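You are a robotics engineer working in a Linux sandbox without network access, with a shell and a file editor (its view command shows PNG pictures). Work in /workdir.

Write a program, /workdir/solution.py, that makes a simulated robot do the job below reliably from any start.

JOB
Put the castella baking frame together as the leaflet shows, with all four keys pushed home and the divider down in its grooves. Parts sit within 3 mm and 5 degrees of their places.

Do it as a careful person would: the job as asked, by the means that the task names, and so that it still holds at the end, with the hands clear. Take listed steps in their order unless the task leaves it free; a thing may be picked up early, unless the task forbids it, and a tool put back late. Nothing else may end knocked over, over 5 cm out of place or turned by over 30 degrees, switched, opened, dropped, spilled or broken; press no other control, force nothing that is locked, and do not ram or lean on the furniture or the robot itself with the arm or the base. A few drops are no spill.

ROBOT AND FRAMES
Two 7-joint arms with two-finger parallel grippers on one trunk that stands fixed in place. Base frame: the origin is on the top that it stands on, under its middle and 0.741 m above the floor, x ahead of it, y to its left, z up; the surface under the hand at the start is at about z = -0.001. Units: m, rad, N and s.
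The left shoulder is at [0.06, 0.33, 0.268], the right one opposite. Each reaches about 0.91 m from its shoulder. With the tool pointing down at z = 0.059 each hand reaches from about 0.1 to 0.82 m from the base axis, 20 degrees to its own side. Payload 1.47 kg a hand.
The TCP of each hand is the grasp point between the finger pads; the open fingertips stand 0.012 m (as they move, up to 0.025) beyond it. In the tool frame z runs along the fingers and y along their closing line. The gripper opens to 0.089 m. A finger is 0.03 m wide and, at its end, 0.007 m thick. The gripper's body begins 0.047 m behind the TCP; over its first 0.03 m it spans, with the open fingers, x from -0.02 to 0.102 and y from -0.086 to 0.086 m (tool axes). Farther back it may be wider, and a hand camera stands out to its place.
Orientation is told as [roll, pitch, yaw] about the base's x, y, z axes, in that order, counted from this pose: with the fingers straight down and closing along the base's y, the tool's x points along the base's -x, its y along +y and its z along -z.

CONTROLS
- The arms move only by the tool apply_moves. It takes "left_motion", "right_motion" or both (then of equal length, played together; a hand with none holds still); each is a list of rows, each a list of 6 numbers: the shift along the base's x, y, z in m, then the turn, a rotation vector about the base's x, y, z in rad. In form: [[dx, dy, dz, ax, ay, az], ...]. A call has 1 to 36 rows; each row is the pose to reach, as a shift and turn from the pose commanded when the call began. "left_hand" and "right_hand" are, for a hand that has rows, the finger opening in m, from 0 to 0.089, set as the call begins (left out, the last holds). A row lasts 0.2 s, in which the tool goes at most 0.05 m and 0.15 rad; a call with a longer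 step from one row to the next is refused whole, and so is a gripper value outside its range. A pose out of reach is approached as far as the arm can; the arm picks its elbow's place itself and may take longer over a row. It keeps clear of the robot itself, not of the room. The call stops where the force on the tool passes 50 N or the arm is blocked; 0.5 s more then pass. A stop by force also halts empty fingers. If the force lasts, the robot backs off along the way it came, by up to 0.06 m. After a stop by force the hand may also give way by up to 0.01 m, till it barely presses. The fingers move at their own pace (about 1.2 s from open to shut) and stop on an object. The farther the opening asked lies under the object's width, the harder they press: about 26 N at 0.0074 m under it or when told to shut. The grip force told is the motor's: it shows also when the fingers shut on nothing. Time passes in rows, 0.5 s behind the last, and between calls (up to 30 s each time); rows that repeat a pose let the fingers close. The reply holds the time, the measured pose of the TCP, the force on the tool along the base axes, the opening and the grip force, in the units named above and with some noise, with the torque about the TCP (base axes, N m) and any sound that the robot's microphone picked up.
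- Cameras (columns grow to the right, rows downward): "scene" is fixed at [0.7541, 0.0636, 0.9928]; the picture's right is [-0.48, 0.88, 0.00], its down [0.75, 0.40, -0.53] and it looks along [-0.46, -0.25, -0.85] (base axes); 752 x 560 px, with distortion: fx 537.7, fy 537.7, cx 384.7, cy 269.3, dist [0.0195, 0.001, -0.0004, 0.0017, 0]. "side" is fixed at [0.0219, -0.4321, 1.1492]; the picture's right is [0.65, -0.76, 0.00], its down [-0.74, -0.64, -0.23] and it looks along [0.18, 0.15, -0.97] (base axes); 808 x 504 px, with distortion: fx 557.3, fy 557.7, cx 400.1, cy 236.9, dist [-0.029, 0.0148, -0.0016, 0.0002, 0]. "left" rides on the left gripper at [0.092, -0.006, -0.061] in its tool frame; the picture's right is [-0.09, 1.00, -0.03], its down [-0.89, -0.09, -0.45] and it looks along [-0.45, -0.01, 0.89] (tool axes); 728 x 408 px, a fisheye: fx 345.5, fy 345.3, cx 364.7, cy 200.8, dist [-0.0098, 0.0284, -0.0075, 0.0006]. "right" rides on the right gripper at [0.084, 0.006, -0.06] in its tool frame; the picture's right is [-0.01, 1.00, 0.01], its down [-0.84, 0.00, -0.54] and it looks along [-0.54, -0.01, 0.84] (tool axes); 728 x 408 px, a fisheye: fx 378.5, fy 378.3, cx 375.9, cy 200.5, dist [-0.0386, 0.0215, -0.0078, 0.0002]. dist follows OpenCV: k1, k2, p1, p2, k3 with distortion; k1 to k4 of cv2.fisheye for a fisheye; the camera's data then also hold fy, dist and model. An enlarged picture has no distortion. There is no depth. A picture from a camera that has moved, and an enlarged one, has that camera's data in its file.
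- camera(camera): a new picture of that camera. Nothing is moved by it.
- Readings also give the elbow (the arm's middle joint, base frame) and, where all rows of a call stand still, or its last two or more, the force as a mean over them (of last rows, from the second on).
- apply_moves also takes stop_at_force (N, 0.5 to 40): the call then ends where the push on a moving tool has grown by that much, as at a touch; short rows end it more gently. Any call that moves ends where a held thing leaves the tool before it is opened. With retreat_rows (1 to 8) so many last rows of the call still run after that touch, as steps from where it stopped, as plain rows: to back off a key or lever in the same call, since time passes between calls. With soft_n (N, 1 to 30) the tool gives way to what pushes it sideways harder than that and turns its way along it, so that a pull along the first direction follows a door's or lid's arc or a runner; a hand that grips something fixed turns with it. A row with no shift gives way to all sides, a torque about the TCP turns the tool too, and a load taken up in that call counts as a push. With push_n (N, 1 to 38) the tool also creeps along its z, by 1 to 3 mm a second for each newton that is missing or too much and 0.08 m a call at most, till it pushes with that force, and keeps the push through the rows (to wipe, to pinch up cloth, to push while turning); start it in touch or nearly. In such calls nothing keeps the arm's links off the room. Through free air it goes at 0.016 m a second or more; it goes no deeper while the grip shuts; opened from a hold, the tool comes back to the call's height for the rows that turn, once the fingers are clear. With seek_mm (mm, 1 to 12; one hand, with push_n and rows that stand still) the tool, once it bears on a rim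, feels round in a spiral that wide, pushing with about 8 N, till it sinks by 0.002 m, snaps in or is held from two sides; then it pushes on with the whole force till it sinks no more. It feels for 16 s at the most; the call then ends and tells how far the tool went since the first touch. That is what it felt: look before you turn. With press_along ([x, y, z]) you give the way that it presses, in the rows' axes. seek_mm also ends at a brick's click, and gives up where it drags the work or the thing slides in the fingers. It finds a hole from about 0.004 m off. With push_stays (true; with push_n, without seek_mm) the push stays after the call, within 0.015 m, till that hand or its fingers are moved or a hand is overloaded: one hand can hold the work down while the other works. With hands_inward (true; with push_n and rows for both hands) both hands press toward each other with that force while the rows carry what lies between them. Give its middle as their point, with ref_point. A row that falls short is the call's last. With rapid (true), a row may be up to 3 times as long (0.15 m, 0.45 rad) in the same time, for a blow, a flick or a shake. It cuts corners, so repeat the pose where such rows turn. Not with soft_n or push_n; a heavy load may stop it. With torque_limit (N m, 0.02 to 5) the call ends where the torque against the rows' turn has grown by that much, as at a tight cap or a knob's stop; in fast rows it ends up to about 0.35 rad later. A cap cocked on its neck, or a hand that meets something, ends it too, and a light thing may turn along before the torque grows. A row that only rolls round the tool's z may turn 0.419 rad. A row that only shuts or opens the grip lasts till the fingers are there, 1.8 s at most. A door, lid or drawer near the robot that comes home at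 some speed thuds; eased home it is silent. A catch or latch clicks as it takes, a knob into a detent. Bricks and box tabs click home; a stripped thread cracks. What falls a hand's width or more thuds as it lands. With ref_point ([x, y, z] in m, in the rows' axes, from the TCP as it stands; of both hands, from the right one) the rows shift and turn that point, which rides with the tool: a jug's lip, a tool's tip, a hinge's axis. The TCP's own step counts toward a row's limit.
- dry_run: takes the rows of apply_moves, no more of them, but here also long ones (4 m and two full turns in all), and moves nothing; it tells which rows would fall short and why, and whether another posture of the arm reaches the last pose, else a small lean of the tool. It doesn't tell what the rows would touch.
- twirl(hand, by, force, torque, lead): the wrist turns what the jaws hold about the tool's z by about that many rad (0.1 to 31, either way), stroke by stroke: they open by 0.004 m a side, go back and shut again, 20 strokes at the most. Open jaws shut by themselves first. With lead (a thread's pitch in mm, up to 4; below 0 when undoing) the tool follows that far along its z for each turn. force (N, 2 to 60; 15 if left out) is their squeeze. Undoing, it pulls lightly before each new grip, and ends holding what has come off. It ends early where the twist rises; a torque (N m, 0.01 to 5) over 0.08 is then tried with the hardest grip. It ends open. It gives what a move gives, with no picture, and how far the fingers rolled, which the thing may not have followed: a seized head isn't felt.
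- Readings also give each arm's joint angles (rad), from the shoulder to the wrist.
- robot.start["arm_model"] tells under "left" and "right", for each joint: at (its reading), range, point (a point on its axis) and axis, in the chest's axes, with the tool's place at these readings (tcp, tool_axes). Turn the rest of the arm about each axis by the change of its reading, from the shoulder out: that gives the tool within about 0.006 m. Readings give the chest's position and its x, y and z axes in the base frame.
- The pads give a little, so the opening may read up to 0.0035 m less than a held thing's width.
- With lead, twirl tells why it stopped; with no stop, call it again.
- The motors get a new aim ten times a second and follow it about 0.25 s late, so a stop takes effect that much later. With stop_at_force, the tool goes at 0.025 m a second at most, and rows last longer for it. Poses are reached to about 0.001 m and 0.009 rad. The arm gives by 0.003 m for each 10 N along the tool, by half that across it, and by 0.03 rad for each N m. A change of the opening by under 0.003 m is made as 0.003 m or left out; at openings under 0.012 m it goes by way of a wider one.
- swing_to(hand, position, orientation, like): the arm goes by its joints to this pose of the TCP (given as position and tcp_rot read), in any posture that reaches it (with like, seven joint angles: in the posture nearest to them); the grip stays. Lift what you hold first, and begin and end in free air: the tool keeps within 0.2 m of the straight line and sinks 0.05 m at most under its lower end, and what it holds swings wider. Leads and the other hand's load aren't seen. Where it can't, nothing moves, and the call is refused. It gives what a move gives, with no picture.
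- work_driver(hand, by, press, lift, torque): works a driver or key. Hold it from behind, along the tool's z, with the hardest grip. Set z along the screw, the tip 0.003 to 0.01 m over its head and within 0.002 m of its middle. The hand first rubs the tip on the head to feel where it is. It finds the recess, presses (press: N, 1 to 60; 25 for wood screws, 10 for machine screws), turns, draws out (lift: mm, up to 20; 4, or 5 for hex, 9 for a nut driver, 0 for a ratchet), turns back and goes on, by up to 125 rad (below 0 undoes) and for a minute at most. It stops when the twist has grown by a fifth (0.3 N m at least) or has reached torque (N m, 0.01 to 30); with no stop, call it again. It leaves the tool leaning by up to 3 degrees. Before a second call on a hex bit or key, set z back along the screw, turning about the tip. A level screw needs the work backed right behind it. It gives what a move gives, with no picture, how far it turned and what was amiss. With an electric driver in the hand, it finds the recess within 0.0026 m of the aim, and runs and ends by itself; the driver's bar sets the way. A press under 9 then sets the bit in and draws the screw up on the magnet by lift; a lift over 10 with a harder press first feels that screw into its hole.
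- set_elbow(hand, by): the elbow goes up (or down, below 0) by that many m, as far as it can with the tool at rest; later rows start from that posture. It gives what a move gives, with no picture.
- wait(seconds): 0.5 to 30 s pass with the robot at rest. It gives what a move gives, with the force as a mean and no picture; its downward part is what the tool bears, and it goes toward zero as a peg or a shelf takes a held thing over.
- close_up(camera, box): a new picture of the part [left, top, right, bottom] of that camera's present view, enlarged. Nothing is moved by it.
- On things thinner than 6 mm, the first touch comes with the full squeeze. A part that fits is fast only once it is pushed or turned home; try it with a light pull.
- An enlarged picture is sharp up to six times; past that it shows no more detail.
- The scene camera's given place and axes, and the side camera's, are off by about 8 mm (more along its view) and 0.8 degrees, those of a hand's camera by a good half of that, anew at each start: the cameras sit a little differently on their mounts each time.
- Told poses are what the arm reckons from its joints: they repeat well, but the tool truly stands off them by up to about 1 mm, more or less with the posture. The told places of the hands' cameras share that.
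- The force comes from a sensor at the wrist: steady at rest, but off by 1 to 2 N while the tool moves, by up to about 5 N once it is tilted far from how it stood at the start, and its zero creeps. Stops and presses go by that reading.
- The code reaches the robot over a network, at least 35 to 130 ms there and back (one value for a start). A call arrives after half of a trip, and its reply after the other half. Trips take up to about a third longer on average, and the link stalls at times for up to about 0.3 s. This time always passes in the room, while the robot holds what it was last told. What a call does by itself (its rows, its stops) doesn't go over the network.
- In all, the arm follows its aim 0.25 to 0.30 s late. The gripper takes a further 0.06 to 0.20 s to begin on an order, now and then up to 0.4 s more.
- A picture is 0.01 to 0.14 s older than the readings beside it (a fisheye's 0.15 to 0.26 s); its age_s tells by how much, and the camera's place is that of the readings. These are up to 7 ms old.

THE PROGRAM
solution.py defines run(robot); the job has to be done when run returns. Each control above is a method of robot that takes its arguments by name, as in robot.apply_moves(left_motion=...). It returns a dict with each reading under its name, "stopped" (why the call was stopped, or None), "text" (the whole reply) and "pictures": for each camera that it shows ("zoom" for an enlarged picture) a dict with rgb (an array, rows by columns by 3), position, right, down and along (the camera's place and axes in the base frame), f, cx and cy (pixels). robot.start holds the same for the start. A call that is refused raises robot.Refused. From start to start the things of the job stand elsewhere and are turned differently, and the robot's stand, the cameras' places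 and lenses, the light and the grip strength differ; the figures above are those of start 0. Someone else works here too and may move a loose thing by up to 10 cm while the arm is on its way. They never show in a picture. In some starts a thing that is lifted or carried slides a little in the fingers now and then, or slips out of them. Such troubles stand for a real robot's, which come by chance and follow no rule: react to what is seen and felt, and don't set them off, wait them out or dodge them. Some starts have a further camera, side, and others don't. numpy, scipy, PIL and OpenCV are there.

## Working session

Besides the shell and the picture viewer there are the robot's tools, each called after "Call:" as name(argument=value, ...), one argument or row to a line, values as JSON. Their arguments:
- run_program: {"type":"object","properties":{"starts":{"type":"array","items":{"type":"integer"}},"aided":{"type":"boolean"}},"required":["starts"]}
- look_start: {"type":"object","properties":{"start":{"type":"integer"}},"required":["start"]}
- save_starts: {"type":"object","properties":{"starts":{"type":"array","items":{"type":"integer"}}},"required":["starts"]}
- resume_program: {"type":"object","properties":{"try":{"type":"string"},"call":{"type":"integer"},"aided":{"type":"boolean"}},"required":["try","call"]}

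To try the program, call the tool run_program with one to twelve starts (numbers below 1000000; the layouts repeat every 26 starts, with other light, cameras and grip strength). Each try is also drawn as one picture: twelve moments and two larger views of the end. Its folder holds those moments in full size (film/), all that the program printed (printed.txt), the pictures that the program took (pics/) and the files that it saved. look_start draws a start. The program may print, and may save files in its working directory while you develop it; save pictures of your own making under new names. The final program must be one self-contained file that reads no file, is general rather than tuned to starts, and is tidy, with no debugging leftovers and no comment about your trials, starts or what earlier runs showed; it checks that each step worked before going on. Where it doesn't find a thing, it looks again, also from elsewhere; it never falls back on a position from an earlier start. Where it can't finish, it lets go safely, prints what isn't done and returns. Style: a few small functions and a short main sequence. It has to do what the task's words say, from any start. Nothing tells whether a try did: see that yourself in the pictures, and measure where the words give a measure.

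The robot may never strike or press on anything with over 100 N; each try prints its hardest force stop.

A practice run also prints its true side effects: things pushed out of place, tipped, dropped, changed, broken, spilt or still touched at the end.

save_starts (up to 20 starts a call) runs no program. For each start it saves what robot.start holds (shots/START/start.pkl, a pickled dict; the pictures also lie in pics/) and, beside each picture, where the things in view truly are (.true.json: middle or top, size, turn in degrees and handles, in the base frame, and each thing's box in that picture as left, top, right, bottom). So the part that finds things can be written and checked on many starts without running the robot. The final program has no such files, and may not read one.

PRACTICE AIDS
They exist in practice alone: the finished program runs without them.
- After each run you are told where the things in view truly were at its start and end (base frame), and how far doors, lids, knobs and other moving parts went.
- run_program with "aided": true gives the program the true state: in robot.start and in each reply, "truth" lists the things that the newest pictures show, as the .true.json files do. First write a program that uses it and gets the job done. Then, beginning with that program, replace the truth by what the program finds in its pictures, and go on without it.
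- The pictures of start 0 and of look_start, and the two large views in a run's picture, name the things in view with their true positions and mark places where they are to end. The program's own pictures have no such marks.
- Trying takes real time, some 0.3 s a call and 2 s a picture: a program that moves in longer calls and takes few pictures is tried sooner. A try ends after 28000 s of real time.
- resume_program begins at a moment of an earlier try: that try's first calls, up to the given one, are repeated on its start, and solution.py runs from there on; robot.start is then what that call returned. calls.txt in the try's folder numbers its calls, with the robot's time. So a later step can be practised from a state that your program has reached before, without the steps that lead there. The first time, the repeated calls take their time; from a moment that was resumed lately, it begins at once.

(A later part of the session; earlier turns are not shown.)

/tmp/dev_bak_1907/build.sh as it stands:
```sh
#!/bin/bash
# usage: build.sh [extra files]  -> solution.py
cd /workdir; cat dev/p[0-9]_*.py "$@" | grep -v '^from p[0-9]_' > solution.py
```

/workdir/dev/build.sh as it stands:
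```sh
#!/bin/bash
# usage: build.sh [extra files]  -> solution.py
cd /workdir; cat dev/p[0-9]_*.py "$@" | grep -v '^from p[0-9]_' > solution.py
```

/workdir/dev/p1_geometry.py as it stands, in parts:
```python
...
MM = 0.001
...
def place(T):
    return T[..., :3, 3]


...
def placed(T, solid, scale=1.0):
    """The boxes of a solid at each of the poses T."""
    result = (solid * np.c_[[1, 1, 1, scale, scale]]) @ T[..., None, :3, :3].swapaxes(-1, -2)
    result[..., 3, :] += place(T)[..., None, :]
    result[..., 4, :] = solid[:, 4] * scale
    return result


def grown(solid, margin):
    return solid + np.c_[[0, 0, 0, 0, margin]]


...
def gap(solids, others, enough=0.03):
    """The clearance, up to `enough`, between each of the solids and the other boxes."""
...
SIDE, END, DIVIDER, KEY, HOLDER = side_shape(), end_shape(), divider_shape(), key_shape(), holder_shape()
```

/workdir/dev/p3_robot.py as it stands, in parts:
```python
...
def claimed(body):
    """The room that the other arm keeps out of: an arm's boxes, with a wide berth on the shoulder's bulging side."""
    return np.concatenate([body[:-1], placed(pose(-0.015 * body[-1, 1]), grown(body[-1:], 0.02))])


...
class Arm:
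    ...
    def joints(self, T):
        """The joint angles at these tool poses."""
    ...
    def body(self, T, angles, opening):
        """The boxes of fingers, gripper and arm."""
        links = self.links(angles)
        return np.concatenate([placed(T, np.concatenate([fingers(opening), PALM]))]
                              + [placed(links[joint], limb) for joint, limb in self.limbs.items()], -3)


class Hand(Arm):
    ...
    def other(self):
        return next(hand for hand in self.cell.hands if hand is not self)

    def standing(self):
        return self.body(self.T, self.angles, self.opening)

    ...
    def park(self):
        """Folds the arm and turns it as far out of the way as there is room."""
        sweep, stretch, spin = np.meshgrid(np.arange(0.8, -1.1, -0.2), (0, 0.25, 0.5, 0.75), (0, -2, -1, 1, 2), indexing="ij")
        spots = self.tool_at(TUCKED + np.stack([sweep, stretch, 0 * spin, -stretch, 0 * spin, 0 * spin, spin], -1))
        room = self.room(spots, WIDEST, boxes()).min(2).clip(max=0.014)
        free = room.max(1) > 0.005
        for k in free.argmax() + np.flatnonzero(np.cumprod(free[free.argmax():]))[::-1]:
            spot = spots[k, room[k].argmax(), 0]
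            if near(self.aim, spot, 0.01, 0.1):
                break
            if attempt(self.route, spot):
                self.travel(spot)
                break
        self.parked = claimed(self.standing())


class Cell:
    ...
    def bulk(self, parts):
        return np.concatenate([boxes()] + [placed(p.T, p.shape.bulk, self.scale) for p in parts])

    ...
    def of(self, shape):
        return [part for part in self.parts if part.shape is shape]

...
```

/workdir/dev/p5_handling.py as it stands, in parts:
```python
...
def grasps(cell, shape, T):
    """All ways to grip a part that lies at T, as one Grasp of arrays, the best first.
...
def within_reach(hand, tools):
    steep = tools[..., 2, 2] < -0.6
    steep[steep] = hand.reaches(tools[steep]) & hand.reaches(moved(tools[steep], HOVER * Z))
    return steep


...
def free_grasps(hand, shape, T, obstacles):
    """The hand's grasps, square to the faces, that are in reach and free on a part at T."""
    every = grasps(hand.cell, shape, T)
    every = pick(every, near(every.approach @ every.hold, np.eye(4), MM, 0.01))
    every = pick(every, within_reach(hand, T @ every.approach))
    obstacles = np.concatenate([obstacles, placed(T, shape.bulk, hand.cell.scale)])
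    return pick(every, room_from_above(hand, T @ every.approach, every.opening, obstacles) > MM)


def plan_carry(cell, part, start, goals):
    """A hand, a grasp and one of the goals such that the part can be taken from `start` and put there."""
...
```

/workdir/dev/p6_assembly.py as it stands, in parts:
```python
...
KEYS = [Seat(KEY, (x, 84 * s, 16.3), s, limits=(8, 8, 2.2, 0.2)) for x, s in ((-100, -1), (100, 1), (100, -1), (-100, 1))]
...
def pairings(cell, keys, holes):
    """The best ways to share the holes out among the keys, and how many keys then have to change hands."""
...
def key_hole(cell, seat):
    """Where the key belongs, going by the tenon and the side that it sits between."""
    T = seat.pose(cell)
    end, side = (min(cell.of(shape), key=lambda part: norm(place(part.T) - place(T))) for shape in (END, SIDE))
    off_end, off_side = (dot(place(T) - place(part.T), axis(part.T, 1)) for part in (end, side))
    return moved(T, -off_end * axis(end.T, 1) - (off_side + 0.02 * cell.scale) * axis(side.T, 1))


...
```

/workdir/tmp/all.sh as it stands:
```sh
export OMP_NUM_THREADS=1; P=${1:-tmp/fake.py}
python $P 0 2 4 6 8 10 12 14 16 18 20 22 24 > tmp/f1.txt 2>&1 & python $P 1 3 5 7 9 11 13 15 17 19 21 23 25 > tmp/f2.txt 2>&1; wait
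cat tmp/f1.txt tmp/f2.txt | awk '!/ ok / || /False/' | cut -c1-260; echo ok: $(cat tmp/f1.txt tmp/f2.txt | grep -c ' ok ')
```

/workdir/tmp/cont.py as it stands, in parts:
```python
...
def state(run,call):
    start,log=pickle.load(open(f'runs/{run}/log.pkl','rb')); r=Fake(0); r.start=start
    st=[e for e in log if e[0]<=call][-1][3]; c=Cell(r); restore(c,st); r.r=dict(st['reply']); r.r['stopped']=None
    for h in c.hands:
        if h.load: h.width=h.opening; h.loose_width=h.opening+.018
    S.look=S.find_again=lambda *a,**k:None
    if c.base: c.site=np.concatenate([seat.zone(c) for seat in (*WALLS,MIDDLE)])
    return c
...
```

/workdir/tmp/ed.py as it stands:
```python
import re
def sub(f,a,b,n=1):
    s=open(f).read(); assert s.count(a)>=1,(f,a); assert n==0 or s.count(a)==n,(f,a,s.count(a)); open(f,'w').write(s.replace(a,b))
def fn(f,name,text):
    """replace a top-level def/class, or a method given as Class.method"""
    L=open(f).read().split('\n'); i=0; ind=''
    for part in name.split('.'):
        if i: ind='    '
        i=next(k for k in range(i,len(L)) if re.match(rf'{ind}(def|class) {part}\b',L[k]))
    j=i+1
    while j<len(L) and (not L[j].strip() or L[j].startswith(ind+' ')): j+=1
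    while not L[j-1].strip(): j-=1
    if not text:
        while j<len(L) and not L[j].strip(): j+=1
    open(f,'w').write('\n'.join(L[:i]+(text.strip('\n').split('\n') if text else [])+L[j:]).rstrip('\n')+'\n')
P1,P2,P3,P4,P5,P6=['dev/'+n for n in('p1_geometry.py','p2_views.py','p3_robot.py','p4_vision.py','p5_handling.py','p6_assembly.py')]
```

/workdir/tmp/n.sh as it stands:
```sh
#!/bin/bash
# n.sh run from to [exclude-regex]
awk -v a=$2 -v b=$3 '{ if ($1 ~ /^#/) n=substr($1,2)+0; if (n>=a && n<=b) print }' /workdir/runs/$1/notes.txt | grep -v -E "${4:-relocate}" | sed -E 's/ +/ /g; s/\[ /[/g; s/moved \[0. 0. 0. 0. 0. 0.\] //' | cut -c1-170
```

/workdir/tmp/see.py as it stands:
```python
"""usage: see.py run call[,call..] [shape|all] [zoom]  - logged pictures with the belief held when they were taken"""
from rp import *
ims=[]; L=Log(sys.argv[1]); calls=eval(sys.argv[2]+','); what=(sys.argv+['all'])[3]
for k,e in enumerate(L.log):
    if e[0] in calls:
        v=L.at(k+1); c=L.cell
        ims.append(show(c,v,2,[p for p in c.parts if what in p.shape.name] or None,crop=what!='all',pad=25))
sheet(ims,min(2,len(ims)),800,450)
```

```bash
cd /workdir; cat tmp/whyd.py; export OMP_NUM_THREADS=1; (python tmp/whyd.py 10 KEY 1 2>&1 | head -9; python tmp/whyd.py 22 KEY 1 2>&1 | head -9) > tmp/o1.txt & (python tmp/whyd.py 13 KEY 1 2>&1 | head -9; python tmp/whyd.py 17 KEY 1 2>&1 | head -9) > tmp/o2.txt; wait; cat tmp/o1.txt tmp/o2.txt | cut -c1-230
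```

```text
from drop import *
orig=Hand.travel
def travel(h,goal):
    try: return orig(h,goal)
    except Setback as e:
        c=h.cell; print(e,*[f.name for f in traceback.extract_stack()[3:]])
        for nm,T in (('from',h.aim),('to',goal)):
            print(h.name,nm,place(T),axis(T,2),h.joints(T),'room',h.present_room(T[None])/MM,'board',place(inv(c.board)@T))
        print('other',place(h.other.T),axis(h.other.T,2),'angles',h.angles)
        for height in (.12,.2,.37):
            ends=np.array([h.aim,goal]); tops=moved(ends,Z*(height-place(ends)[:,2:]).clip(0)); A=np.linspace(*h.joints(tops),12); B=h.body(h.tool_at(A),A,h.opening)
            if h.load: B=np.concatenate([B,placed(h.tool_at(A)@h.hold,h.load.shape.bulk,c.scale)],1)
            for nm,O in dict(leaf=c.furniture[:1],pillar=c.furniture[1:2],wall=c.furniture[2:],trunk=TRUNK,ground=c.ground,other=h.other.standing(),parts=c.bulk(p for p in c.parts if p is not h.load)).items():
                g=gap(B,O) if len(O) else np.ones(1)
                if g.min()<.004: print('  ',height,nm,(g/MM).round(), gap(B[g.argmin()][:,None],O).argmin())
        sys.exit()
Hand.travel=travel; S.note=lambda *a:0
go(int(sys.argv[1]),eval(sys.argv[2]),int(sys.argv[3]),False)
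key 1 Setback: fell.
the left hand has no clear way run insert_keys fetch lift hand_over take_up_ take_up take travel
left from [0.31 0.09 0.2 ] [ 0.  0. -1.] [ 0.75 -0.39 -0.    2.5  -0.    1.03 -0.85] room [30.] board [ 0.2  -0.16  0.2 ]
left to [ 0.12 -0.14  0.1 ] [-0.  0. -1.] [ 1.44  0.18  0.    2.21 -0.    0.75 -0.12] room [-2.93] board [0.38 0.08 0.1 ]
other [ 0.33 -0.44  0.37] [ 0. -0. -1.] angles [ 0.75 -0.39 -0.    2.5  -0.    1.03 -0.85]
   0.12 other [30. 30. 30. 30. 30. 30. 30. 30. 30. 30. 20. -4.] 10
   0.2 other [30. 30. 30. 30. 30. 30. 30. 30. 30. 30. 21. -4.] 10
key 1 Setback: fell.
the left hand has no clear way run insert_keys fetch lift hand_over take_up_ take_up take travel
left from [0.45 0.1  0.27] [-0.51 -0.21 -0.84] [0.33 0.26 0.   1.62 0.38 1.7  0.01] room [30.] board [-0.11  0.1   0.26]
left to [ 0.24 -0.28  0.11] [-0.17 -0.24 -0.96] [ 1.22  0.59  0.    1.65  0.36  0.76 -1.2 ] room [0.84] board [ 0.28 -0.11  0.1 ]
other [ 0.22 -0.58  0.37] [ 0. -0. -1.] angles [0.33 0.26 0.   1.62 0.38 1.7  0.01]
   0.12 other [30. 30. 30. 30. 30. 30. 30. 30. 30. 30. 30. -3.] 10
   0.2 other [30. 30. 30. 30. 30. 30. 30. 30. 30. 30. 30.  1.] 10
key 1 Setback: fell.
the right hand has no clear way run insert_keys fetch lift lift hand_over take_up_ take_up take travel
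right from [ 0.35 -0.39  0.39] [ 0.  0. -1.] [-0.2  -0.6  -0.    2.1   0.    1.64 -0.  ] room [30.] board [0.28 0.39 0.39]
right to [0.12 0.08 0.1 ] [ 0.05 -0.29 -0.96] [ 1.46  0.21  0.    2.14 -0.1   1.08  2.91] room [-28.24] board [ 0.38 -0.11  0.1 ]
other [0.22 0.57 0.37] [ 0.  0. -1.] angles [-0.2  -0.6  -0.    2.1   0.    1.64 -0.  ]
   0.12 other [ 30.  30.  30.  30.  30.  30.  30.  30.  30.  30.  30. -36.] 12
   0.2 other [ 30.  30.  30.  30.  30.  30.  30.  30.  30.  30.  30. -41.] 12
   0.37 other [ 30.  30.  30.  30.  30.  30.  30.  30.  30.  30.  30. -31.] 12
key 1 Setback: fell.
the left hand has no clear way run insert_keys fetch lift hand_over take_up_ take_up take travel
left from [ 0.38 -0.11  0.21] [ 0.  0. -1.] [ 0.95  0.28  0.    1.75 -0.    1.11 -0.42] room [30.] board [0.15 0.12 0.2 ]
left to [ 0.12 -0.17  0.1 ] [-0.  0. -1.] [1.46 0.29 0.   2.07 0.   0.79 0.38] room [3.28] board [0.42 0.12 0.09]
other [ 0.35 -0.39  0.37] [ 0.  0. -1.] angles [ 0.95  0.28  0.    1.75 -0.    1.11 -0.42]
   0.12 other [30. 30. 30. 30. 30. 30. 30. 30. 18. 11. -4. -7.] 10
   0.2 other [ 30.  30.  30.  30.  30.  30.  30.  30.  28.  13.  -1. -19.] 10
```

```bash
cd /workdir; cat > tmp/e.py <<'E'
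from ed import *
sub(P5,'''    obstacles = np.concatenate([obstacles, placed(T, shape.bulk, hand.cell.scale)])''','''    obstacles = np.concatenate([obstacles, hand.other.parked, placed(T, shape.bulk, hand.cell.scale)])''')
sub(P3,'self.parked = claimed(self.standing())','self.parked = grown(claimed(self.standing()), 0.008)')
E
PYTHONPATH=$PYTHONPATH:tmp python tmp/e.py; export OMP_NUM_THREADS=1 SEED=1; python tmp/drop.py 10 22 & python tmp/drop.py 13 17; wait;  bash tmp/all.sh
```

```text
key 1 13 ok calls 230 {None: 27, 'carry': 4, 'drag': 1, True: 10} cpu 13
key 1 10 ok calls 217 {None: 27, 'carry': 4, True: 10} cpu 16
key 1 22 ok calls 224 {None: 27, 'carry': 4, True: 10} cpu 13
key 1 17 Setback: fell. | Setback: there is no way to get the key to its place. calls 185 {None: 23, 'carry': 4, True: 6, 'drag': 2} cpu 50
ok: 26
```

```bash
cd /workdir; dev/build.sh dev/dbg.py
```

```text
(no output)
```

Call:
run_program(
  starts=[6,8,16,17,18,20,21,22,23,24],
  aided=true,
)

```text
start 6: the program ran to its end; ended at 1111 s after 578 calls; force stops 0; side effects: none; picture: runs/026_start6/film.png
truly, at the start (base frame, m): long frame side middle [0.474, 0.322, 0.04], turned -174.0 degrees; short frame end middle [0.55, 0.232, 0.04], turned 135.0 degrees; long frame side middle [0.144, 0.157, 0.04], turned -125.0 degrees; loaf divider middle [0.706, 0.264, 0.04], turned 15.0 degrees; frame key middle [0.752, 0.39, 0.055], turned -171.0 degrees; frame key middle [0.762, 0.33, 0.055], turned -171.0 degrees; short frame end middle [0.326, 0.129, 0.04], turned 125.0 degrees; frame key middle [0.772, 0.269, 0.055], turned -171.0 degrees; frame key middle [0.781, 0.209, 0.055], turned -176.0 degrees; leaflet middle [0.385, 0.448, 0.125], turned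 15.0 degrees; green prep board middle [0.458, 0.177, -0.001], turned 15.0 degrees
truly, at the end (base frame, m): long frame side middle [0.399, 0.019, 0.04], turned 16.0 degrees; short frame end middle [0.479, 0.108, 0.04], turned -164.0 degrees; long frame side middle [0.363, 0.144, 0.04], turned -165.0 degrees; loaf divider middle [0.655, 0.259, 0.04], turned 16.0 degrees; frame key middle [0.752, 0.389, 0.055], turned -170.0 degrees; frame key middle [0.502, 0.025, 0.057], turned -165.0 degrees; short frame end middle [0.284, 0.054, 0.04], turned 16.0 degrees; frame key middle [0.455, 0.191, 0.057], turned 16.0 degrees; frame key middle [0.308, -0.029, 0.057], turned -164.0 degrees; leaflet middle [0.385, 0.448, 0.125], turned 15.0 degrees; key holder middle [0.766, 0.303, 0.029], turned -171.0 degrees
Setback: the fingers did not close on the key.
Setback: there is no way to get the key to its place.
Setback: there is no way to get the key to its place.
Setback: there is no way to get the key to its place.
Setback: there is no way to get the key to its place.
Setback: there is no way to get the key to its place.
Setback: there is no way to get the key to its place.
Setback: there is no way to get the key to its place.
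Setback: there is no way to get the key to its place.
Setback: there is no way to get the key to its place.
Setback: there is no way to get the key to its place.
Setback: there is no way to get the key to its place.
Setback: there is no way to get the key to its place.
Not in place: key, divider.
calls 578 pictures 185 real 1570 cpu 212

start 8: the program ran to its end; ended at 1986 s after 877 calls; force stops 0; side effects: none; picture: runs/026_start8/film.png
truly, at the start (base frame, m): long frame side middle [0.505, -0.176, 0.041], turned 171.0 degrees; short frame end middle [0.361, -0.087, 0.041], turned -21.0 degrees; long frame side middle [0.883, -0.167, 0.041], turned -167.0 degrees; loaf divider middle [0.291, -0.074, 0.041], turned 173.0 degrees; frame key middle [0.187, -0.155, 0.056], turned -24.0 degrees; frame key middle [0.201, -0.1, 0.056], turned -13.0 degrees; short frame end middle [0.598, -0.097, 0.041], turned 85.0 degrees; frame key middle [0.194, -0.04, 0.056], turned -14.0 degrees; frame key middle [0.209, 0.022, 0.056], turned -10.0 degrees; leaflet middle [0.519, -0.361, 0.124], turned 173.0 degrees; key holder middle [0.185, -0.074, 0.029], turned -14.0 degrees; green prep board middle [0.555, -0.083, -0.002], turned 173.0 degrees; bag sealer power button middle [0.443, -0.754, 0.132], slid to -0.0 (shut 0.0, open 0.004); open biscuit bag middle [0.191, -0.69, 0.113], turned -128.0 degrees
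truly, at the end (base frame, m): long frame side middle [0.49, 0.05, 0.041], turned 172.0 degrees; short frame end middle [0.376, -0.001, 0.041], turned -8.0 degrees; long frame side middle [0.47, -0.084, 0.041], turned -8.0 degrees; loaf divider middle [0.674, -0.173, 0.009], turned -19.0 degrees; frame key middle [0.389, 0.087, 0.058], turned -8.0 degrees; frame key middle [0.226, -0.056, 0.014], turned -15.0 degrees; short frame end middle [0.584, -0.032, 0.041], turned -9.0 degrees; frame key middle [0.597, 0.056, 0.058], turned -8.0 degrees; frame key middle [0.364, -0.09, 0.058], turned 172.0 degrees; leaflet middle [0.519, -0.361, 0.124], turned 173.0 degrees; open biscuit bag middle [0.191, -0.69, 0.113], turned -128.0 degrees; bag sealer power button middle [0.443, -0.754, 0.132], slid to -0.0 (shut 0.0, open 0.004)
truly, parts that move: bag sealer power button slides from 0 (shut) to 4 (open) mm: -0 at the start, -0 to -0 on the way, -0 at the end
Setback: a short end slipped out of the left hand.
Setback: the fingers did not close on the divider.
Setback: a short end slipped out of the left hand.
Setback: a divider is nowhere to be seen.
Setback: a short end slipped out of the right hand.
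Setback: a divider is nowhere to be seen.
Setback: a long side slipped out of the right hand.
Setback: a long side slipped out of the right hand.
Setback: a key is not where it was.
Setback: the fingers met something beside the divider.
Setback: the fingers met something beside the divider.
Setback: the fingers met something beside the key.
Setback: the fingers met something beside the key.
Not in place: key, divider.
calls 877 pictures 242 real 2803 cpu 406

start 16: the program ran to its end; ended at 1032 s after 535 calls; force stops 0; side effects: none; picture: runs/026_start16/film.png
truly, at the start (base frame, m): long frame side middle [0.52, -0.058, 0.036], turned 64.0 degrees; short frame end middle [0.324, -0.081, 0.036], turned -149.0 degrees; long frame side middle [0.857, -0.136, 0.036], turned 73.0 degrees; loaf divider middle [0.258, -0.063, 0.036], turned -162.0 degrees; frame key middle [0.176, -0.196, 0.049], turned -4.0 degrees; frame key middle [0.173, -0.114, 0.05], turned -5.0 degrees; short frame end middle [0.707, -0.107, 0.036], turned -151.0 degrees; frame key middle [0.167, -0.071, 0.049], turned 11.0 degrees; frame key middle [0.184, -0.02, 0.05], turned 4.0 degrees; leaflet middle [0.539, -0.351, 0.125], turned 179.0 degrees; green prep board middle [0.516, -0.07, -0.002], turned 179.0 degrees; key holder middle [0.19, -0.107, 0.026], turned 4.0 degrees
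truly, at the end (base frame, m): long frame side middle [0.442, 0.06, 0.036], turned 179.0 degrees; short frame end middle [0.533, -0.002, 0.036], turned 178.0 degrees; long frame side middle [0.439, -0.06, 0.036], turned -1.0 degrees; loaf divider middle [0.441, 0.0, 0.036], turned -2.0 degrees; frame key middle [0.531, -0.081, 0.052], turned 179.0 degrees; frame key middle [0.346, -0.077, 0.052], turned 179.0 degrees; short frame end middle [0.348, 0.002, 0.036], turned 178.0 degrees; frame key middle [0.35, 0.081, 0.052], turned -1.0 degrees; frame key middle [0.535, 0.077, 0.052], turned -1.0 degrees; leaflet middle [0.539, -0.351, 0.125], turned 179.0 degrees; open biscuit bag middle [0.223, -0.716, 0.114], turned 65.0 degrees; bag sealer power button middle [0.474, -0.749, 0.132], slid to -0.0 (shut 0.0, open 0.004)
truly, parts that move: bag sealer power button slides from 0 (shut) to 4 (open) mm: -0 at the start, -0 to -0 on the way, -0 at the end
Setback: a key is not where it was.
Setback: the fingers met something beside the key.
Setback: a key is not where it was.
The frame is together.
calls 535 pictures 129 real 1481 cpu 139

start 17: the program ran to its end; ended at 690 s after 386 calls; force stops 0; side effects: none; picture: runs/026_start17/film.png
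truly, at the start (base frame, m): long frame side middle [0.508, 0.02, 0.046], turned -10.0 degrees; short frame end middle [0.334, -0.038, 0.046], turned 7.0 degrees; long frame side middle [0.799, 0.024, 0.046], turned -42.0 degrees; loaf divider middle [0.246, -0.028, 0.046], turned -149.0 degrees; frame key middle [0.118, 0.007, 0.061], turned -160.0 degrees; frame key middle [0.14, -0.053, 0.061], turned -160.0 degrees; short frame end middle [0.676, -0.031, 0.046], turned 107.0 degrees; frame key middle [0.162, -0.114, 0.061], turned -160.0 degrees; frame key middle [0.185, -0.174, 0.061], turned -160.0 degrees; leaflet middle [0.561, -0.239, 0.13], turned -168.0 degrees; green prep board middle [0.502, 0.034, 0.003], turned -168.0 degrees; key holder middle [0.15, -0.08, 0.034], turned -160.0 degrees
truly, at the end (base frame, m): long frame side middle [0.379, -0.005, 0.046], turned -79.0 degrees; short frame end middle [0.425, 0.112, 0.046], turned -79.0 degrees; long frame side middle [0.514, 0.021, 0.046], turned 101.0 degrees; loaf divider middle [0.447, 0.008, 0.046], turned -79.0 degrees; frame key middle [0.378, -0.114, 0.064], turned 100.0 degrees; frame key middle [0.336, 0.094, 0.064], turned 100.0 degrees; short frame end middle [0.466, -0.097, 0.046], turned -79.0 degrees; frame key middle [0.556, -0.079, 0.064], turned -79.0 degrees; frame key middle [0.514, 0.13, 0.064], turned -79.0 degrees; open biscuit bag middle [0.362, -0.651, 0.118], turned -84.0 degrees; leaflet middle [0.561, -0.239, 0.13], turned -168.0 degrees; bag sealer power button middle [0.62, -0.636, 0.137], slid to -0.0 (shut 0.0, open 0.004)
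truly, parts that move: bag sealer power button slides from 0 (shut) to 4 (open) mm: -0 at the start, -0 to -0 on the way, -0 at the end
Setback: a short end is not where it was.
The frame is together.
calls 386 pictures 93 real 1099 cpu 84

start 18: the program ran to its end; ended at 576 s after 326 calls; force stops 0; side effects: none; picture: runs/026_start18/film.png
truly, at the start (base frame, m): long frame side middle [0.479, -0.076, 0.043], turned 65.0 degrees; short frame end middle [0.397, -0.079, 0.043], turned 161.0 degrees; long frame side middle [0.397, 0.394, 0.043], turned 97.0 degrees; loaf divider middle [0.392, -0.255, 0.043], turned 77.0 degrees; frame key middle [0.502, -0.331, 0.057], turned 103.0 degrees; frame key middle [0.444, -0.345, 0.057], turned 103.0 degrees; short frame end middle [0.412, 0.201, 0.043], turned 86.0 degrees; frame key middle [0.386, -0.358, 0.057], turned 103.0 degrees; frame key middle [0.327, -0.371, 0.057], turned 103.0 degrees; key holder middle [0.418, -0.351, 0.032], turned 103.0 degrees; green prep board middle [0.378, 0.016, 0.002], turned -88.0 degrees; leaflet middle [0.657, 0.024, 0.129], turned -88.0 degrees
truly, at the end (base frame, m): long frame side middle [0.392, 0.067, 0.043], turned -178.0 degrees; short frame end middle [0.493, 0.007, 0.043], turned 2.0 degrees; long frame side middle [0.397, -0.061, 0.043], turned 2.0 degrees; loaf divider middle [0.395, 0.002, 0.043], turned -178.0 degrees; frame key middle [0.49, 0.091, 0.059], turned 2.0 degrees; frame key middle [0.299, -0.084, 0.059], turned -178.0 degrees; short frame end middle [0.296, 0.0, 0.043], turned -178.0 degrees; frame key middle [0.293, 0.084, 0.059], turned 2.0 degrees; frame key middle [0.497, -0.077, 0.059], turned -178.0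 degrees
The frame is together.
calls 326 pictures 75 real 927 cpu 71

start 20: the program ran to its end; ended at 568 s after 321 calls; force stops 0; side effects: none; picture: runs/026_start20/film.png
truly, at the start (base frame, m): long frame side middle [0.402, -0.033, 0.042], turned 64.0 degrees; short frame end middle [0.359, -0.216, 0.042], turned 78.0 degrees; long frame side middle [0.364, 0.336, 0.042], turned 69.0 degrees; loaf divider middle [0.381, -0.258, 0.042], turned 74.0 degrees; frame key middle [0.475, -0.356, 0.056], turned 76.0 degrees; frame key middle [0.44, -0.329, 0.056], turned 82.0 degrees; short frame end middle [0.372, 0.196, 0.042], turned -85.0 degrees; frame key middle [0.367, -0.33, 0.056], turned 76.0 degrees; frame key middle [0.312, -0.317, 0.056], turned 76.0 degrees; key holder middle [0.397, -0.337, 0.032], turned 76.0 degrees; leaflet middle [0.614, 0.006, 0.131], turned -88.0 degrees; green prep board middle [0.334, -0.006, 0.004], turned -88.0 degrees
truly, at the end (base frame, m): long frame side middle [0.402, -0.033, 0.042], turned 65.0 degrees; short frame end middle [0.388, 0.076, 0.042], turned 64.0 degrees; long frame side middle [0.294, 0.019, 0.042], turned -115.0 degrees; loaf divider middle [0.349, -0.008, 0.042], turned 64.0 degrees; frame key middle [0.38, -0.124, 0.058], turned -116.0 degrees; frame key middle [0.317, 0.11, 0.058], turned 65.0 degrees; short frame end middle [0.309, -0.09, 0.042], turned 64.0 degrees; frame key middle [0.459, 0.042, 0.058], turned -116.0 degrees; frame key middle [0.238, -0.056, 0.058], turned 65.0 degrees
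The frame is together.
calls 321 pictures 73 real 889 cpu 70

start 21: the program ran to its end; ended at 628 s after 336 calls; force stops 0; side effects: none; picture: runs/026_start21/film.png
truly, at the start (base frame, m): long frame side middle [0.425, -0.036, 0.042], turned -53.0 degrees; short frame end middle [0.299, -0.104, 0.042], turned -30.0 degrees; long frame side middle [0.847, -0.072, 0.042], turned -6.0 degrees; loaf divider middle [0.237, -0.056, 0.042], turned 9.0 degrees; frame key middle [0.138, -0.153, 0.057], turned -11.0 degrees; frame key middle [0.151, -0.09, 0.057], turned -16.0 degrees; short frame end middle [0.647, 0.012, 0.042], turned 176.0 degrees; frame key middle [0.163, -0.027, 0.057], turned -11.0 degrees; frame key middle [0.175, 0.036, 0.057], turned -11.0 degrees; leaflet middle [0.542, -0.28, 0.125], turned -173.0 degrees; green prep board middle [0.508, -0.002, -0.001], turned -173.0 degrees; key holder middle [0.156, -0.062, 0.03], turned -11.0 degrees
truly, at the end (base frame, m): long frame side middle [0.414, 0.087, 0.042], turned -172.0 degrees; short frame end middle [0.527, 0.034, 0.042], turned -172.0 degrees; long frame side middle [0.432, -0.048, 0.042], turned 8.0 degrees; loaf divider middle [0.423, 0.019, 0.042], turned -173.0 degrees; frame key middle [0.539, -0.056, 0.059], turned -173.0 degrees; frame key middle [0.306, 0.094, 0.059], turned 8.0 degrees; short frame end middle [0.318, 0.005, 0.042], turned 8.0 degrees; frame key middle [0.515, 0.123, 0.059], turned 8.0 degrees; frame key middle [0.329, -0.085, 0.059], turned -172.0 degrees; leaflet middle [0.542, -0.28, 0.125], turned -173.0 degrees; open biscuit bag middle [0.284, -0.665, 0.113], turned -98.0 degrees
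truly, parts that move: bag sealer power button slides from 0 (shut) to 4 (open) mm: -0 at the start, -0 to -0 on the way, -0 at the end
The frame is together.
calls 336 pictures 79 real 990 cpu 72

start 22: the program ran to its end; ended at 573 s after 325 calls; force stops 0; side effects: none; picture: runs/026_start22/film.png
truly, at the start (base frame, m): long frame side middle [0.399, -0.036, 0.045], turned -150.0 degrees; short frame end middle [0.436, -0.196, 0.045], turned -76.0 degrees; long frame side middle [0.413, 0.32, 0.045], turned -43.0 degrees; loaf divider middle [0.374, -0.262, 0.045], turned 78.0 degrees; frame key middle [0.46, -0.351, 0.06], turned 86.0 degrees; frame key middle [0.401, -0.329, 0.06], turned 90.0 degrees; short frame end middle [0.415, 0.183, 0.045], turned -87.0 degrees; frame key middle [0.34, -0.343, 0.06], turned 86.0 degrees; frame key middle [0.262, -0.319, 0.06], turned 98.0 degrees; key holder middle [0.374, -0.345, 0.034], turned 86.0 degrees; green prep board middle [0.352, -0.008, 0.005], turned -91.0 degrees; leaflet middle [0.632, -0.011, 0.132], turned -91.0 degrees
truly, at the end (base frame, m): long frame side middle [0.382, 0.056, 0.045], turned 179.0 degrees; short frame end middle [0.48, -0.009, 0.045], turned 179.0 degrees; long frame side middle [0.38, -0.073, 0.045], turned -1.0 degrees; loaf divider middle [0.381, -0.009, 0.045], turned -1.0 degrees; frame key middle [0.481, 0.075, 0.062], turned -1.0 degrees; frame key middle [0.28, -0.092, 0.062], turned 179.0 degrees; short frame end middle [0.281, -0.007, 0.045], turned -1.0 degrees; frame key middle [0.282, 0.078, 0.062], turned -1.0 degrees; frame key middle [0.479, -0.094, 0.062], turned 179.0 degrees; key holder middle [0.373, -0.345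, 0.034], turned 86.0 degrees
The frame is together.
calls 325 pictures 75 real 906 cpu 71

start 23: the program ran to its end; ended at 591 s after 332 calls; force stops 0; side effects: none; picture: runs/026_start23/film.png
truly, at the start (base frame, m): long frame side middle [0.395, -0.069, 0.043], turned -134.0 degrees; short frame end middle [0.416, -0.287, 0.043], turned -81.0 degrees; long frame side middle [0.369, 0.333, 0.043], turned 141.0 degrees; loaf divider middle [0.445, -0.322, 0.043], turned -80.0 degrees; frame key middle [0.555, -0.372, 0.058], turned 102.0 degrees; frame key middle [0.492, -0.388, 0.058], turned 104.0 degrees; short frame end middle [0.395, 0.178, 0.043], turned 47.0 degrees; frame key middle [0.429, -0.403, 0.058], turned 104.0 degrees; frame key middle [0.366, -0.419, 0.058], turned 104.0 degrees; green prep board middle [0.376, -0.054, -0.001], turned -80.0 degrees; leaflet middle [0.651, -0.003, 0.126], turned -80.0 degrees; key holder middle [0.464, -0.395, 0.031], turned 104.0 degrees
truly, at the end (base frame, m): long frame side middle [0.39, -0.062, 0.043], turned 12.0 degrees; short frame end middle [0.48, 0.027, 0.043], turned 12.0 degrees; long frame side middle [0.361, 0.074, 0.043], turned -168.0 degrees; loaf divider middle [0.376, 0.006, 0.043], turned -168.0 degrees; frame key middle [0.289, -0.105, 0.06], turned -168.0 degrees; frame key middle [0.462, 0.116, 0.06], turned 12.0 degrees; short frame end middle [0.27, -0.016, 0.043], turned -168.0 degrees; frame key middle [0.498, -0.062, 0.06], turned -168.0 degrees; frame key middle [0.252, 0.073, 0.06], turned 12.0 degrees
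The frame is together.
calls 332 pictures 75 real 911 cpu 69

start 24: the program ran to its end; ended at 634 s after 352 calls; force stops 0; side effects: none; picture: runs/026_start24/film.png
truly, at the start (base frame, m): long frame side middle [0.523, -0.09, 0.046], turned 151.0 degrees; short frame end middle [0.378, -0.185, 0.046], turned 79.0 degrees; long frame side middle [0.817, -0.22, 0.046], turned 95.0 degrees; loaf divider middle [0.214, -0.039, 0.046], turned -4.0 degrees; frame key middle [0.158, -0.114, 0.061], turned 4.0 degrees; frame key middle [0.153, -0.052, 0.061], turned 4.0 degrees; short frame end middle [0.679, -0.171, 0.046], turned -30.0 degrees; frame key middle [0.149, 0.01, 0.061], turned 4.0 degrees; frame key middle [0.145, 0.072, 0.061], turned 4.0 degrees; leaflet middle [0.415, -0.376, 0.131], turned 165.0 degrees; green prep board middle [0.505, -0.108, 0.004], turned 165.0 degrees; key holder middle [0.151, -0.025, 0.035], turned 4.0 degrees
truly, at the end (base frame, m): long frame side middle [0.427, 0.057, 0.046], turned 165.0 degrees; short frame end middle [0.509, -0.034, 0.046], turned -15.0 degrees; long frame side middle [0.394, -0.072, 0.046], turned -15.0 degrees; loaf divider middle [0.411, -0.008, 0.046], turned -15.0 degrees; frame key middle [0.487, -0.118, 0.063], turned 165.0 degrees; frame key middle [0.333, 0.103, 0.063], turned -15.0 degrees; short frame end middle [0.311, 0.019, 0.046], turned 165.0 degrees; frame key middle [0.531, 0.051, 0.063], turned -14.0 degrees; frame key middle [0.289, -0.066, 0.063], turned 165.0 degrees; leaflet middle [0.415, -0.376, 0.131], turned 165.0 degrees; bag sealer power button middle [0.288, -0.756, 0.139], slid to -0.0 (shut 0.0, open 0.004); open biscuit bag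 middle [0.032, -0.645, 0.119], turned -105.0 degrees
truly, parts that move: bag sealer power button slides from 0 (shut) to 4 (open) mm: -0 at the start, -0 to -0 on the way, -0 at the end
Setback: a short end slipped out of the right hand.
The frame is together.
calls 352 pictures 86 real 1008 cpu 87
```

```bash
cd /workdir; grep -E "site|lift key|grip key|SETBACK|drag|hand over" runs/026_start6/notes.txt | sed -E 's/ +/ /g' | head -30; cat > tmp/t1.py <<'E'
from cont import *
c=state('026_start6',330)
keys=c.of(KEY); holes=np.array([key_hole(c,s) for s in KEYS]); print(place(holes),[place(k.T) for k in keys]); print(pairings(c,keys,holes))
key=max(keys,key=lambda k:k.T[0,3])
for h in holes: print(plan_carry(c,key,key.T,h[None]))
h=c.hands[0]; e=grasps(c,KEY,key.T); ok=within_reach(h,key.T@e.approach); print(ok.sum(),len(ok))
T=key.T@e.approach[ok]; B=h.body(T,h.joints(T),.03)
for nm,O in dict(leaf=c.furniture[:1],pillar=c.furniture[1:2],wall=c.furniture[2:],parts=c.bulk(p for p in c.parts if p is not key)).items(): print(nm,np.percentile(gap(B,O),[0,50,100])/MM)
print(len(free_grasps(h,KEY,key.T,c.bulk(p for p in c.parts if p is not key)).cost))
E
PYTHONPATH=$PYTHONPATH:tmp python tmp/t1.py
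```

```text
#47 site 1.4 23.5 [0.38 0.08 0.04] [-0.27 0.96 0. ]
#47 site 1.55 25.9 [0.32 0.06 0.04] [-0.27 0.96 0. ]
#47 site 1.65 23 [0.44 0.1 0.04] [-0.27 0.96 0. ]
#47 site 1.98 30.3 [0.27 0.05 0.04] [-0.27 0.96 0. ]
#189 lift key left 3.44 0.0402 [ 0. -0.01 0.05] [ 0. 0.3 -0.96]
#195 grip key 0.0224 0.0222 [ 0.2 -0.2 0.4]
#210 lift key left 2.77 0.0321 [-0.01 0. 0.05] [ 0.3 0. -0.96]
#218 grip key 0.0144 0.0141 [0.3 0.4 0.5]
#233 lift key left 2.77 0.0321 [-0.01 0. 0.05] [ 0.3 0. -0.96]
#240 grip key 0.0144 0.0141 [-0.2 -0.2 0.1]
#255 lift key left 3.84 0.0321 [-0.01 0. 0.05] [ 0.52 0. -0.85]
#262 grip key 0.0144 0.0141 [-0.3 0. 0.7]
#262 SETBACK insert_keys lower_into travel find_way route
#278 lift key left 5.06 0.0402 [ 0. -0.02 0.05] [ 0. 0.72 -0.7 ]
#287 grip key 0.0262 0.0222 [ 1.4 -1. 0.8]
#288 SETBACK insert_keys fetch lift take_up take
#325 SETBACK insert_keys fetch
#348 SETBACK insert_keys fetch
#371 SETBACK insert_keys fetch
#394 SETBACK insert_keys fetch
#417 SETBACK insert_keys fetch
#440 SETBACK insert_keys fetch
#463 SETBACK insert_keys fetch
#486 SETBACK insert_keys fetch
#509 SETBACK insert_keys fetch
#532 SETBACK insert_keys fetch
#555 SETBACK insert_keys fetch
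#578 SETBACK insert_keys fetch
[[ 0.31 -0.03  0.06]
 [ 0.45  0.19  0.06]
 [ 0.5   0.03  0.06]
 [ 0.26  0.14  0.06]] [array([0.45, 0.19, 0.06]), array([ 0.31, -0.03,  0.06]), array([0.5 , 0.03, 0.06]), array([0.75, 0.39, 0.05])]
(array([[0, 1, 2, 3],
       [0, 1, 3, 2],
       [0, 2, 1, 3],
       [0, 2, 3, 1],
       [0, 3, 1, 2],
       [0, 3, 2, 1],
       [1, 0, 2, 3],
       [1, 0, 3, 2],
       [1, 2, 0, 3],
       [1, 2, 3, 0],
       [1, 3, 0, 2],
       [1, 3, 2, 0],
       [2, 0, 1, 3],
       [2, 0, 3, 1],
       [2, 1, 0, 3],
       [2, 1, 3, 0],
       [2, 3, 0, 1],
       [2, 3, 1, 0],
       [3, 0, 1, 2],
       [3, 0, 2, 1],
       [3, 1, 0, 2],
       [3, 1, 2, 0],
       [3, 2, 0, 1],
       [3, 2, 1, 0]]), np.int64(0))
(<S.Hand object at 0x7fdc21710830>, Grasp(approach=array([[-1.  ,  0.  ,  0.  ,  0.  ],
       [ 0.  ,  1.  ,  0.  ,  0.  ],
       [ 0.  ,  0.  , -1.  ,  0.05],
       [ 0.  ,  0.  ,  0.  ,  1.  ]]), hold=array([[-1.  , -0.  , -0.  , -0.  ],
       [ 0.  ,  1.  ,  0.  ,  0.  ],
       [-0.  , -0.  , -1.  ,  0.05],
       [ 0.  ,  0.  ,  0.  ,  1.  ]]), width=np.float64(0.014141443240021827), opening=np.float64(0.03214144324002183), cost=np.float64(1.6638326781900166)), array([[ 0.27,  0.96,  0.  ,  0.31],
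       [-0.96,  0.27,  0.  , -0.03],
       [ 0.  ,  0.  ,  1.  ,  0.06],
       [ 0.  ,  0.  ,  0.  ,  1.  ]]))
(<S.Hand object at 0x7fdc21710830>, Grasp(approach=array([[-1.  ,  0.  ,  0.  ,  0.  ],
       [ 0.  ,  1.  ,  0.  ,  0.  ],
       [ 0.  ,  0.  , -1.  ,  0.05],
       [ 0.  ,  0.  ,  0.  ,  1.  ]]), hold=array([[-1.  , -0.  , -0.  , -0.  ],
       [ 0.  ,  1.  ,  0.  ,  0.  ],
       [-0.  , -0.  , -1.  ,  0.05],
       [ 0.  ,  0.  ,  0.  ,  1.  ]]), width=np.float64(0.014141443240021827), opening=np.float64(0.03214144324002183), cost=np.float64(1.6638326781900166)), array([[-0.27, -0.96,  0.  ,  0.45],
       [ 0.96, -0.27,  0.  ,  0.19],
       [ 0.  ,  0.  ,  1.  ,  0.06],
       [ 0.  ,  0.  ,  0.  ,  1.  ]]))
(<S.Hand object at 0x7fdc21710830>, Grasp(approach=array([[-1.  ,  0.  ,  0.  ,  0.  ],
       [ 0.  ,  1.  ,  0.  ,  0.  ],
       [ 0.  ,  0.  , -1.  ,  0.05],
       [ 0.  ,  0.  ,  0.  ,  1.  ]]), hold=array([[-1.  , -0.  , -0.  , -0.  ],
       [ 0.  ,  1.  ,  0.  ,  0.  ],
       [-0.  , -0.  , -1.  ,  0.05],
       [ 0.  ,  0.  ,  0.  ,  1.  ]]), width=np.float64(0.014141443240021827), opening=np.float64(0.03214144324002183), cost=np.float64(1.6638326781900166)), array([[ 0.27,  0.96,  0.  ,  0.5 ],
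       [-0.96,  0.27,  0.  ,  0.03],
       [ 0.  ,  0.  ,  1.  ,  0.06],
       [ 0.  ,  0.  ,  0.  ,  1.  ]]))
None
78 252
leaf [-26.34   4.65  18.81]
pillar [12.26 30.   30.  ]
wall [30. 30. 30.]
parts [11.98 23.63 30.  ]
54
```

```bash
cd /workdir; grep -E "lift |grip |SETBACK|drag|hand over|again|found|SOUND|ASTRAY" runs/026_start8/notes.txt | sed -E 's/ +/ /g; s/\[ /[/g' | cut -c1-120 | tail -n +10
```

```text
#47 lift long side left 1.84 0.037 [0. 0. 0.03] [0. 0. -1.]
#56 grip long side 0.0192 0.019 [-0.1 -0.1 0. ]
#64 lift short end left 1.84 0.037 [0. 0. 0.03] [0. 0. -1.]
#69 grip short end 0.0192 0.019 [0.2 0. -0.1]
#84 grip long side 0.0192 0.019 [0.4 0.3 -0.1]
#90 grip short end 0.0192 0.019 [-0.2 -0.3 0.5]
#101 lift short end left 1.84 0.037 [0. 0. 0.03] [0. 0. -1.]
#106 SETBACK join fetch lift take_up take look
#129 found key [0.26 -0.05 0.02] [-1. 0. 0.] 0.83
#129 lift short end left 1.85 0.037 [0. 0. 0.03] [0. 0. -1.]
#135 grip short end 0.0192 0.019 [0.4 -0.1 0. ]
#137 SETBACK join set_down travel <genexpr> arrives swing take_reply check_load
#160 found short end [0.33 -0.09 0.01] [0. 1. 0.] 0.816
#160 found divider [0.25 -0.07 0.03] [0.04 0.87 -0.48] 0.704
#172 found key [0.21 -0.08 0.02] [1. -0.05 -0.07] 0.503
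#172 lift short end left 7.12 0.089 [-0.05 0.02 0. ] [0.3 -0.96 0. ]
#181 grip short end 0.074 0.0738 [-0.1 0.8 1. ]
#189 lift divider right 7.29 0.089 [0.06 0.02 0. ] [-0.3 -0.96 0. ]
#198 grip divider 0.018 0.0738 [1.6 -0.4 2.6]
#199 SETBACK account_for_keys make_room lift take_up take
#225 found divider [0.24 -0.08 0.02] [-0.02 -0.96 -0.27] 0.672
#225 found key [0.21 -0.05 0.02] [-1. 0. 0.] 0.85
#225 hand over [0.36 -0.11 0.08] [-0.04 0. 0.03] [0. 0. -1.]
#225 lift short end right 5.55 0.089 [0.02 0.01 0. ] [0. -1. 0.]
#230 grip short end 0.074 0.0738 [0.1 -0.1 0.1]
#242 grip short end 0.0192 0.019 [-0.1 -0.1 -0.2]
#248 SOUND heard: thud
#248 SETBACK join set_down travel <genexpr> arrives swing take_reply check_load
#261 found short end [0.44 -0.09 0.01] [0. -1. 0.] 0.719
#272 found divider [0.24 -0.08 0.02] [0.02 0.99 0.16] 0.495
#272 SETBACK survey take_stock
#297 found divider [0.24 -0.08 0.02] [0. 0.94 0.33] 0.795
#297 found key [0.2 0.02 0.06] [0. 0. 1.] 0.837
#297 found key [0.19 -0.04 0.06] [0. 0. 1.] 0.824
#297 found key [0.19 -0.15 0.06] [0. 0. 1.] 0.683
#297 found key [0.21 -0.05 0.02] [-1. 0. 0.] 0.915
#297 hand over [0.36 -0.11 0.08] [0.02 0. 0.03] [0. 0. -1.]
#297 lift short end right 5.88 0.089 [-0.04 -0.01 0. ] [0. 1. 0.]
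#302 grip short end 0.074 0.0738 [-0.7 -0.7 -0.3]
#304 SOUND heard: thud
#304 SETBACK join fetch lift hand_over travel <genexpr> arrives swing take_reply check_load
#329 found short end [0.29 -0.08 0.02] [-0.02 0.97 -0.25] 0.802
#341 found divider [0.23 -0.08 0.01] [0. -1. 0.] 0.471
#341 SETBACK survey take_stock
#366 found short end [0.29 -0.08 0.02] [0.01 -0.97 -0.25] 0.781
#378 found divider [0.23 -0.07 0.02] [-0.02 0.98 0.18] 0.67
#378 found key [0.19 -0.15 0.06] [0. 0. 1.] 0.74
#378 found key [0.24 -0.02 0.01] [0. -1. 0.] 0.665
#378 hand over [0.42 -0.12 0.12] [-0.02 0. 0.03] [0. 0. -1.]
#378 lift short end left 5.84 0.089 [0.04 -0.01 0. ] [0. 1. 0.]
#387 grip short end 0.0745 0.0738 [0.7 -0.1 0.7]
#397 grip short end 0.0192 0.019 [-0.7 0.9 -0.6]
#419 grip long side 0.0192 0.019 [0. -0.3 0.5]
#424 grip short end 0.0192 0.019 [-1. 0.3 0.3]
#435 lift long side right 3.02 0.037 [0.04 0. 0.02] [-0.52 0. -0.85]
#440 grip long side 0.0192 0.019 [-0.8 0.3 -0.7]
#441 SOUND heard: thud
#441 SETBACK join set_down travel arrives glide take_reply check_load
#454 found long side [0.88 -0.17 0.04] [0. 0. 1.] 0.726
#454 found divider [0.24 -0.08 0.02] [0.01 -0.96 -0.27] 0.785
#454 found key [0.19 -0.15 0.06] [-0.02 0.09 1. ] 0.746
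#454 found key [0.21 -0.05 0.02] [1. 0. 0.] 0.664
#454 lift long side right 3.03 0.037 [0.04 0. 0.02] [-0.52 0. -0.85]
#460 grip long side 0.0192 0.019 [-0.4 0.4 -0.3]
#461 SETBACK join set_down travel arrives glide take_reply check_load
#487 found long side [0.88 -0.17 0.04] [0. 0. 1.] 0.801
#487 found divider [0.24 -0.08 0.02] [0. 0.96 0.29] 0.802
#487 found key [0.19 -0.15 0.06] [0. 0. 1.] 0.668
#487 found key [0.21 -0.05 0.02] [0.99 -0.11 -0.11] 0.612
#487 lift long side right 3.18 0.037 [0.04 0. 0.02] [-0.52 0. -0.85]
#494 grip long side 0.0192 0.019 [-0.6 0.4 0.7]
#511 grip long side 0.0192 0.019 [0.6 -0.1 0.3]
#517 grip long side 0.0192 0.019 [-0.1 -0.3 -0.3]
#531 lift key left 2.22 0.0328 [0.01 0. 0.05] [-0.3 0. -0.96]
#536 SETBACK insert_keys fetch lift take_up take look
#558 found divider [0.25 -0.08 0.02] [0.02 -0.98 -0.19] 0.726
#558 found key [0.22 -0.05 0.01] [0. -1. 0.] 0.65
#570 found key [0.25 -0.15 0.03] [0.95 -0.3 -0.08] 0.555
#570 drag divider left [0.03 -0.01 0. ] [-0. 0. -1.]
#591 again divider [-23.87 4.99 -4.76 39.01 29.45 -85.12] 0.807 [-0.7 -0.3 1.2 0.2 75. ]
#591 drag divider left [-0. -0.05 0. ] [-0. 0. -1.]
#612 again divider [3.91 29.05 -0.77 602.79 -309.49 3037.58] 0.833 [-0.2 -0.5 1.5 -0.5 77. ]
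#612 lift divider left 6.43 0.0848 [-0.02 -0.01 0. ] [0. 1. 0.]
#620 SETBACK account_for_keys make_room lift lift lift take_up take
#643 found divider [0.25 -0.1 0.02] [0.02 0.98 0.2 ] 0.678
#655 found key [0.22 -0.06 0.02] [-0.05 1. -0.01] 0.493
#655 lift divider right 6.04 0.0848 [0.02 0.01 0. ] [0. -1. 0.]
#660 SETBACK account_for_keys make_room lift take_up take
#685 found divider [0.25 -0.1 0.02] [-0.01 0.95 -0.31] 0.73
#685 found key [0.28 -0.16 0.01] [0. 1. 0.] 0.798
#685 found key [0.22 -0.06 0.02] [-0.28 0.96 -0.05] 0.608
#685 drag key left [0.03 -0.01 0. ] [-0. 0. -1.]
#704 again key [0.44 1.02 0. 0. 0. -1.62] 0.871 [-0.2 0.3 0.2 16.7 90. ]
#704 hand over [0.44 -0. 0.12] [0. 0. 0.05] [0. 0. -1.]
#704 lift key right 2.46 0.0412 [0. 0.02 0.03] [0. -1. 0.]
#710 grip key 0.0232 0.0232 [-0.5 -0.3 -0.6]
#720 SETBACK insert_keys fetch lift lift hand_over take
#757 found divider [0.25 -0.1 0.02] [0.02 -0.97 -0.22] 0.684
#757 found key [0.22 -0.06 0.02] [-0.09 -1. 0.01] 0.609
#757 hand over [0.68 -0.04 0.08] [0. 0. 0.05] [0. 0. -1.]
#757 lift key right 3.45 0.0412 [0. 0.02 -0.01] [0. -1. 0.]
#762 grip key 0.0232 0.0232 [0. -0.4 -0.8]
#771 grip key 0.0147 0.0148 [0.1 -0.6 0.2]
#788 drag key left [0.05 0.13 0. ] [-0.45 -0.34 -0.83]
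#807 again key [-50.65 -130.32 -9.08 722.27 2969.18 14.14] 0.707 [-0.2 -0.7 -2.8 91.3 90. ]
#807 lift key left 1.78 0.0328 [0. 0. 0.05] [0. 0. -1.]
#816 grip key 0.0147 0.0148 [0.1 -0.3 0.1]
#831 lift key left 2.34 0.0328 [0. 0. 0.05] [0. 0. -1.]
#837 grip key 0.0147 0.0148 [0.2 -0.5 0.1]
#851 lift divider right 5.79 0.089 [-0.02 -0.01 0. ] [0. 1. 0.]
#861 grip divider 0.074 0.0738 [-0.4 0.1 0.4]
#869 hand over [0.62 -0.03 0.12] [0. -0.01 0.05] [0. 0.52 -0.85]
#869 lift key right 6.79 0.0656 [-0. 0.03 0.02] [-0.3 -0.96 0. ]
#874 SETBACK insert_keys fetch lift hand_over take_up take
```

```bash
cd /workdir; bash tmp/n.sh 026_start8 686 722 'relocate' | cut -c1-130; bash tmp/n.sh 026_start8 788 807 'relocate|side|end' | cut -c1-130; python tmp/see.py 026_start8 695,697,699,701,718,872 key
```

```text
#690 STOP apply_moves stopped in row 9 (left hand): the force on the tool changed by as much as was asked; the commanded pose now 
#704 again key [0.44 1.02 0. 0. 0. -1.62] 0.871 [-0.2 0.3 0.2 16.7 90. ]
#704 hand over [0.44 -0. 0.12] [0. 0. 0.05] [0. 0. -1.]
#704 lift key right 2.46 0.0412 [0. 0.02 0.03] [0. -1. 0.]
#707 look right 1 pic 205 view [0. 0. 0. 0. 0. 0.]
#707 key moved [0.1 -0.5 0. -0. -0. -8. ] sup 0.84/108 err [-0.1 -0.2 0.2 16.2 90. ]
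#710 grip key 0.0232 0.0232 [-0.5 -0.3 -0.6]
#713 look right 1 pic 206 view [0. 0. 0. 0. 0. 0.]
#713 key moved [-0.3 -0. 0.2 1. -12. -0.2] sup 0.87/102 err [0.1 -0.6 -0.3 -0.1 45. ]
#718 look left 1 pic 207 view [0. 0. 0. 0. 0. 0.]
#718 key moved [0.2 0.1 -0.6 1.3 8.7 2. ] sup 0.91/46 err [0.5 0.5 -0.5 -0.1 45. ]
#720 STOP apply_moves stopped in row 2 (left hand): the force on the tool changed by as much as was asked (hand on the other arm);
#720 SETBACK insert_keys fetch lift lift hand_over take
Setback: the fingers met something beside the key.
#788 look left 2 pic 225 view [-0.16 -0.27 0.12 -0.07 0.48 0.31]
#788 key moved [2.1 -0.8 -0.2 -18.1 -25.4 -42.4] sup 0.84/101 err [0.4 -1.5 -0.2 -2.9 0. ]
#788 seated [1.52 -0.35 -0.16 -18.07 -25.44 -44.01]
#788 drag key left [0.05 0.13 0. ] [-0.45 -0.34 -0.83]
#793 STOP apply_moves stopped in row 10 (left hand): the force on the tool changed by as much as was asked; the commanded pose now
#807 again key [-50.65 -130.32 -9.08 722.27 2969.18 14.14] 0.707 [-0.2 -0.7 -2.8 91.3 90. ]
#807 lift key left 1.78 0.0328 [0. 0. 0.05] [0. 0. -1.]
```

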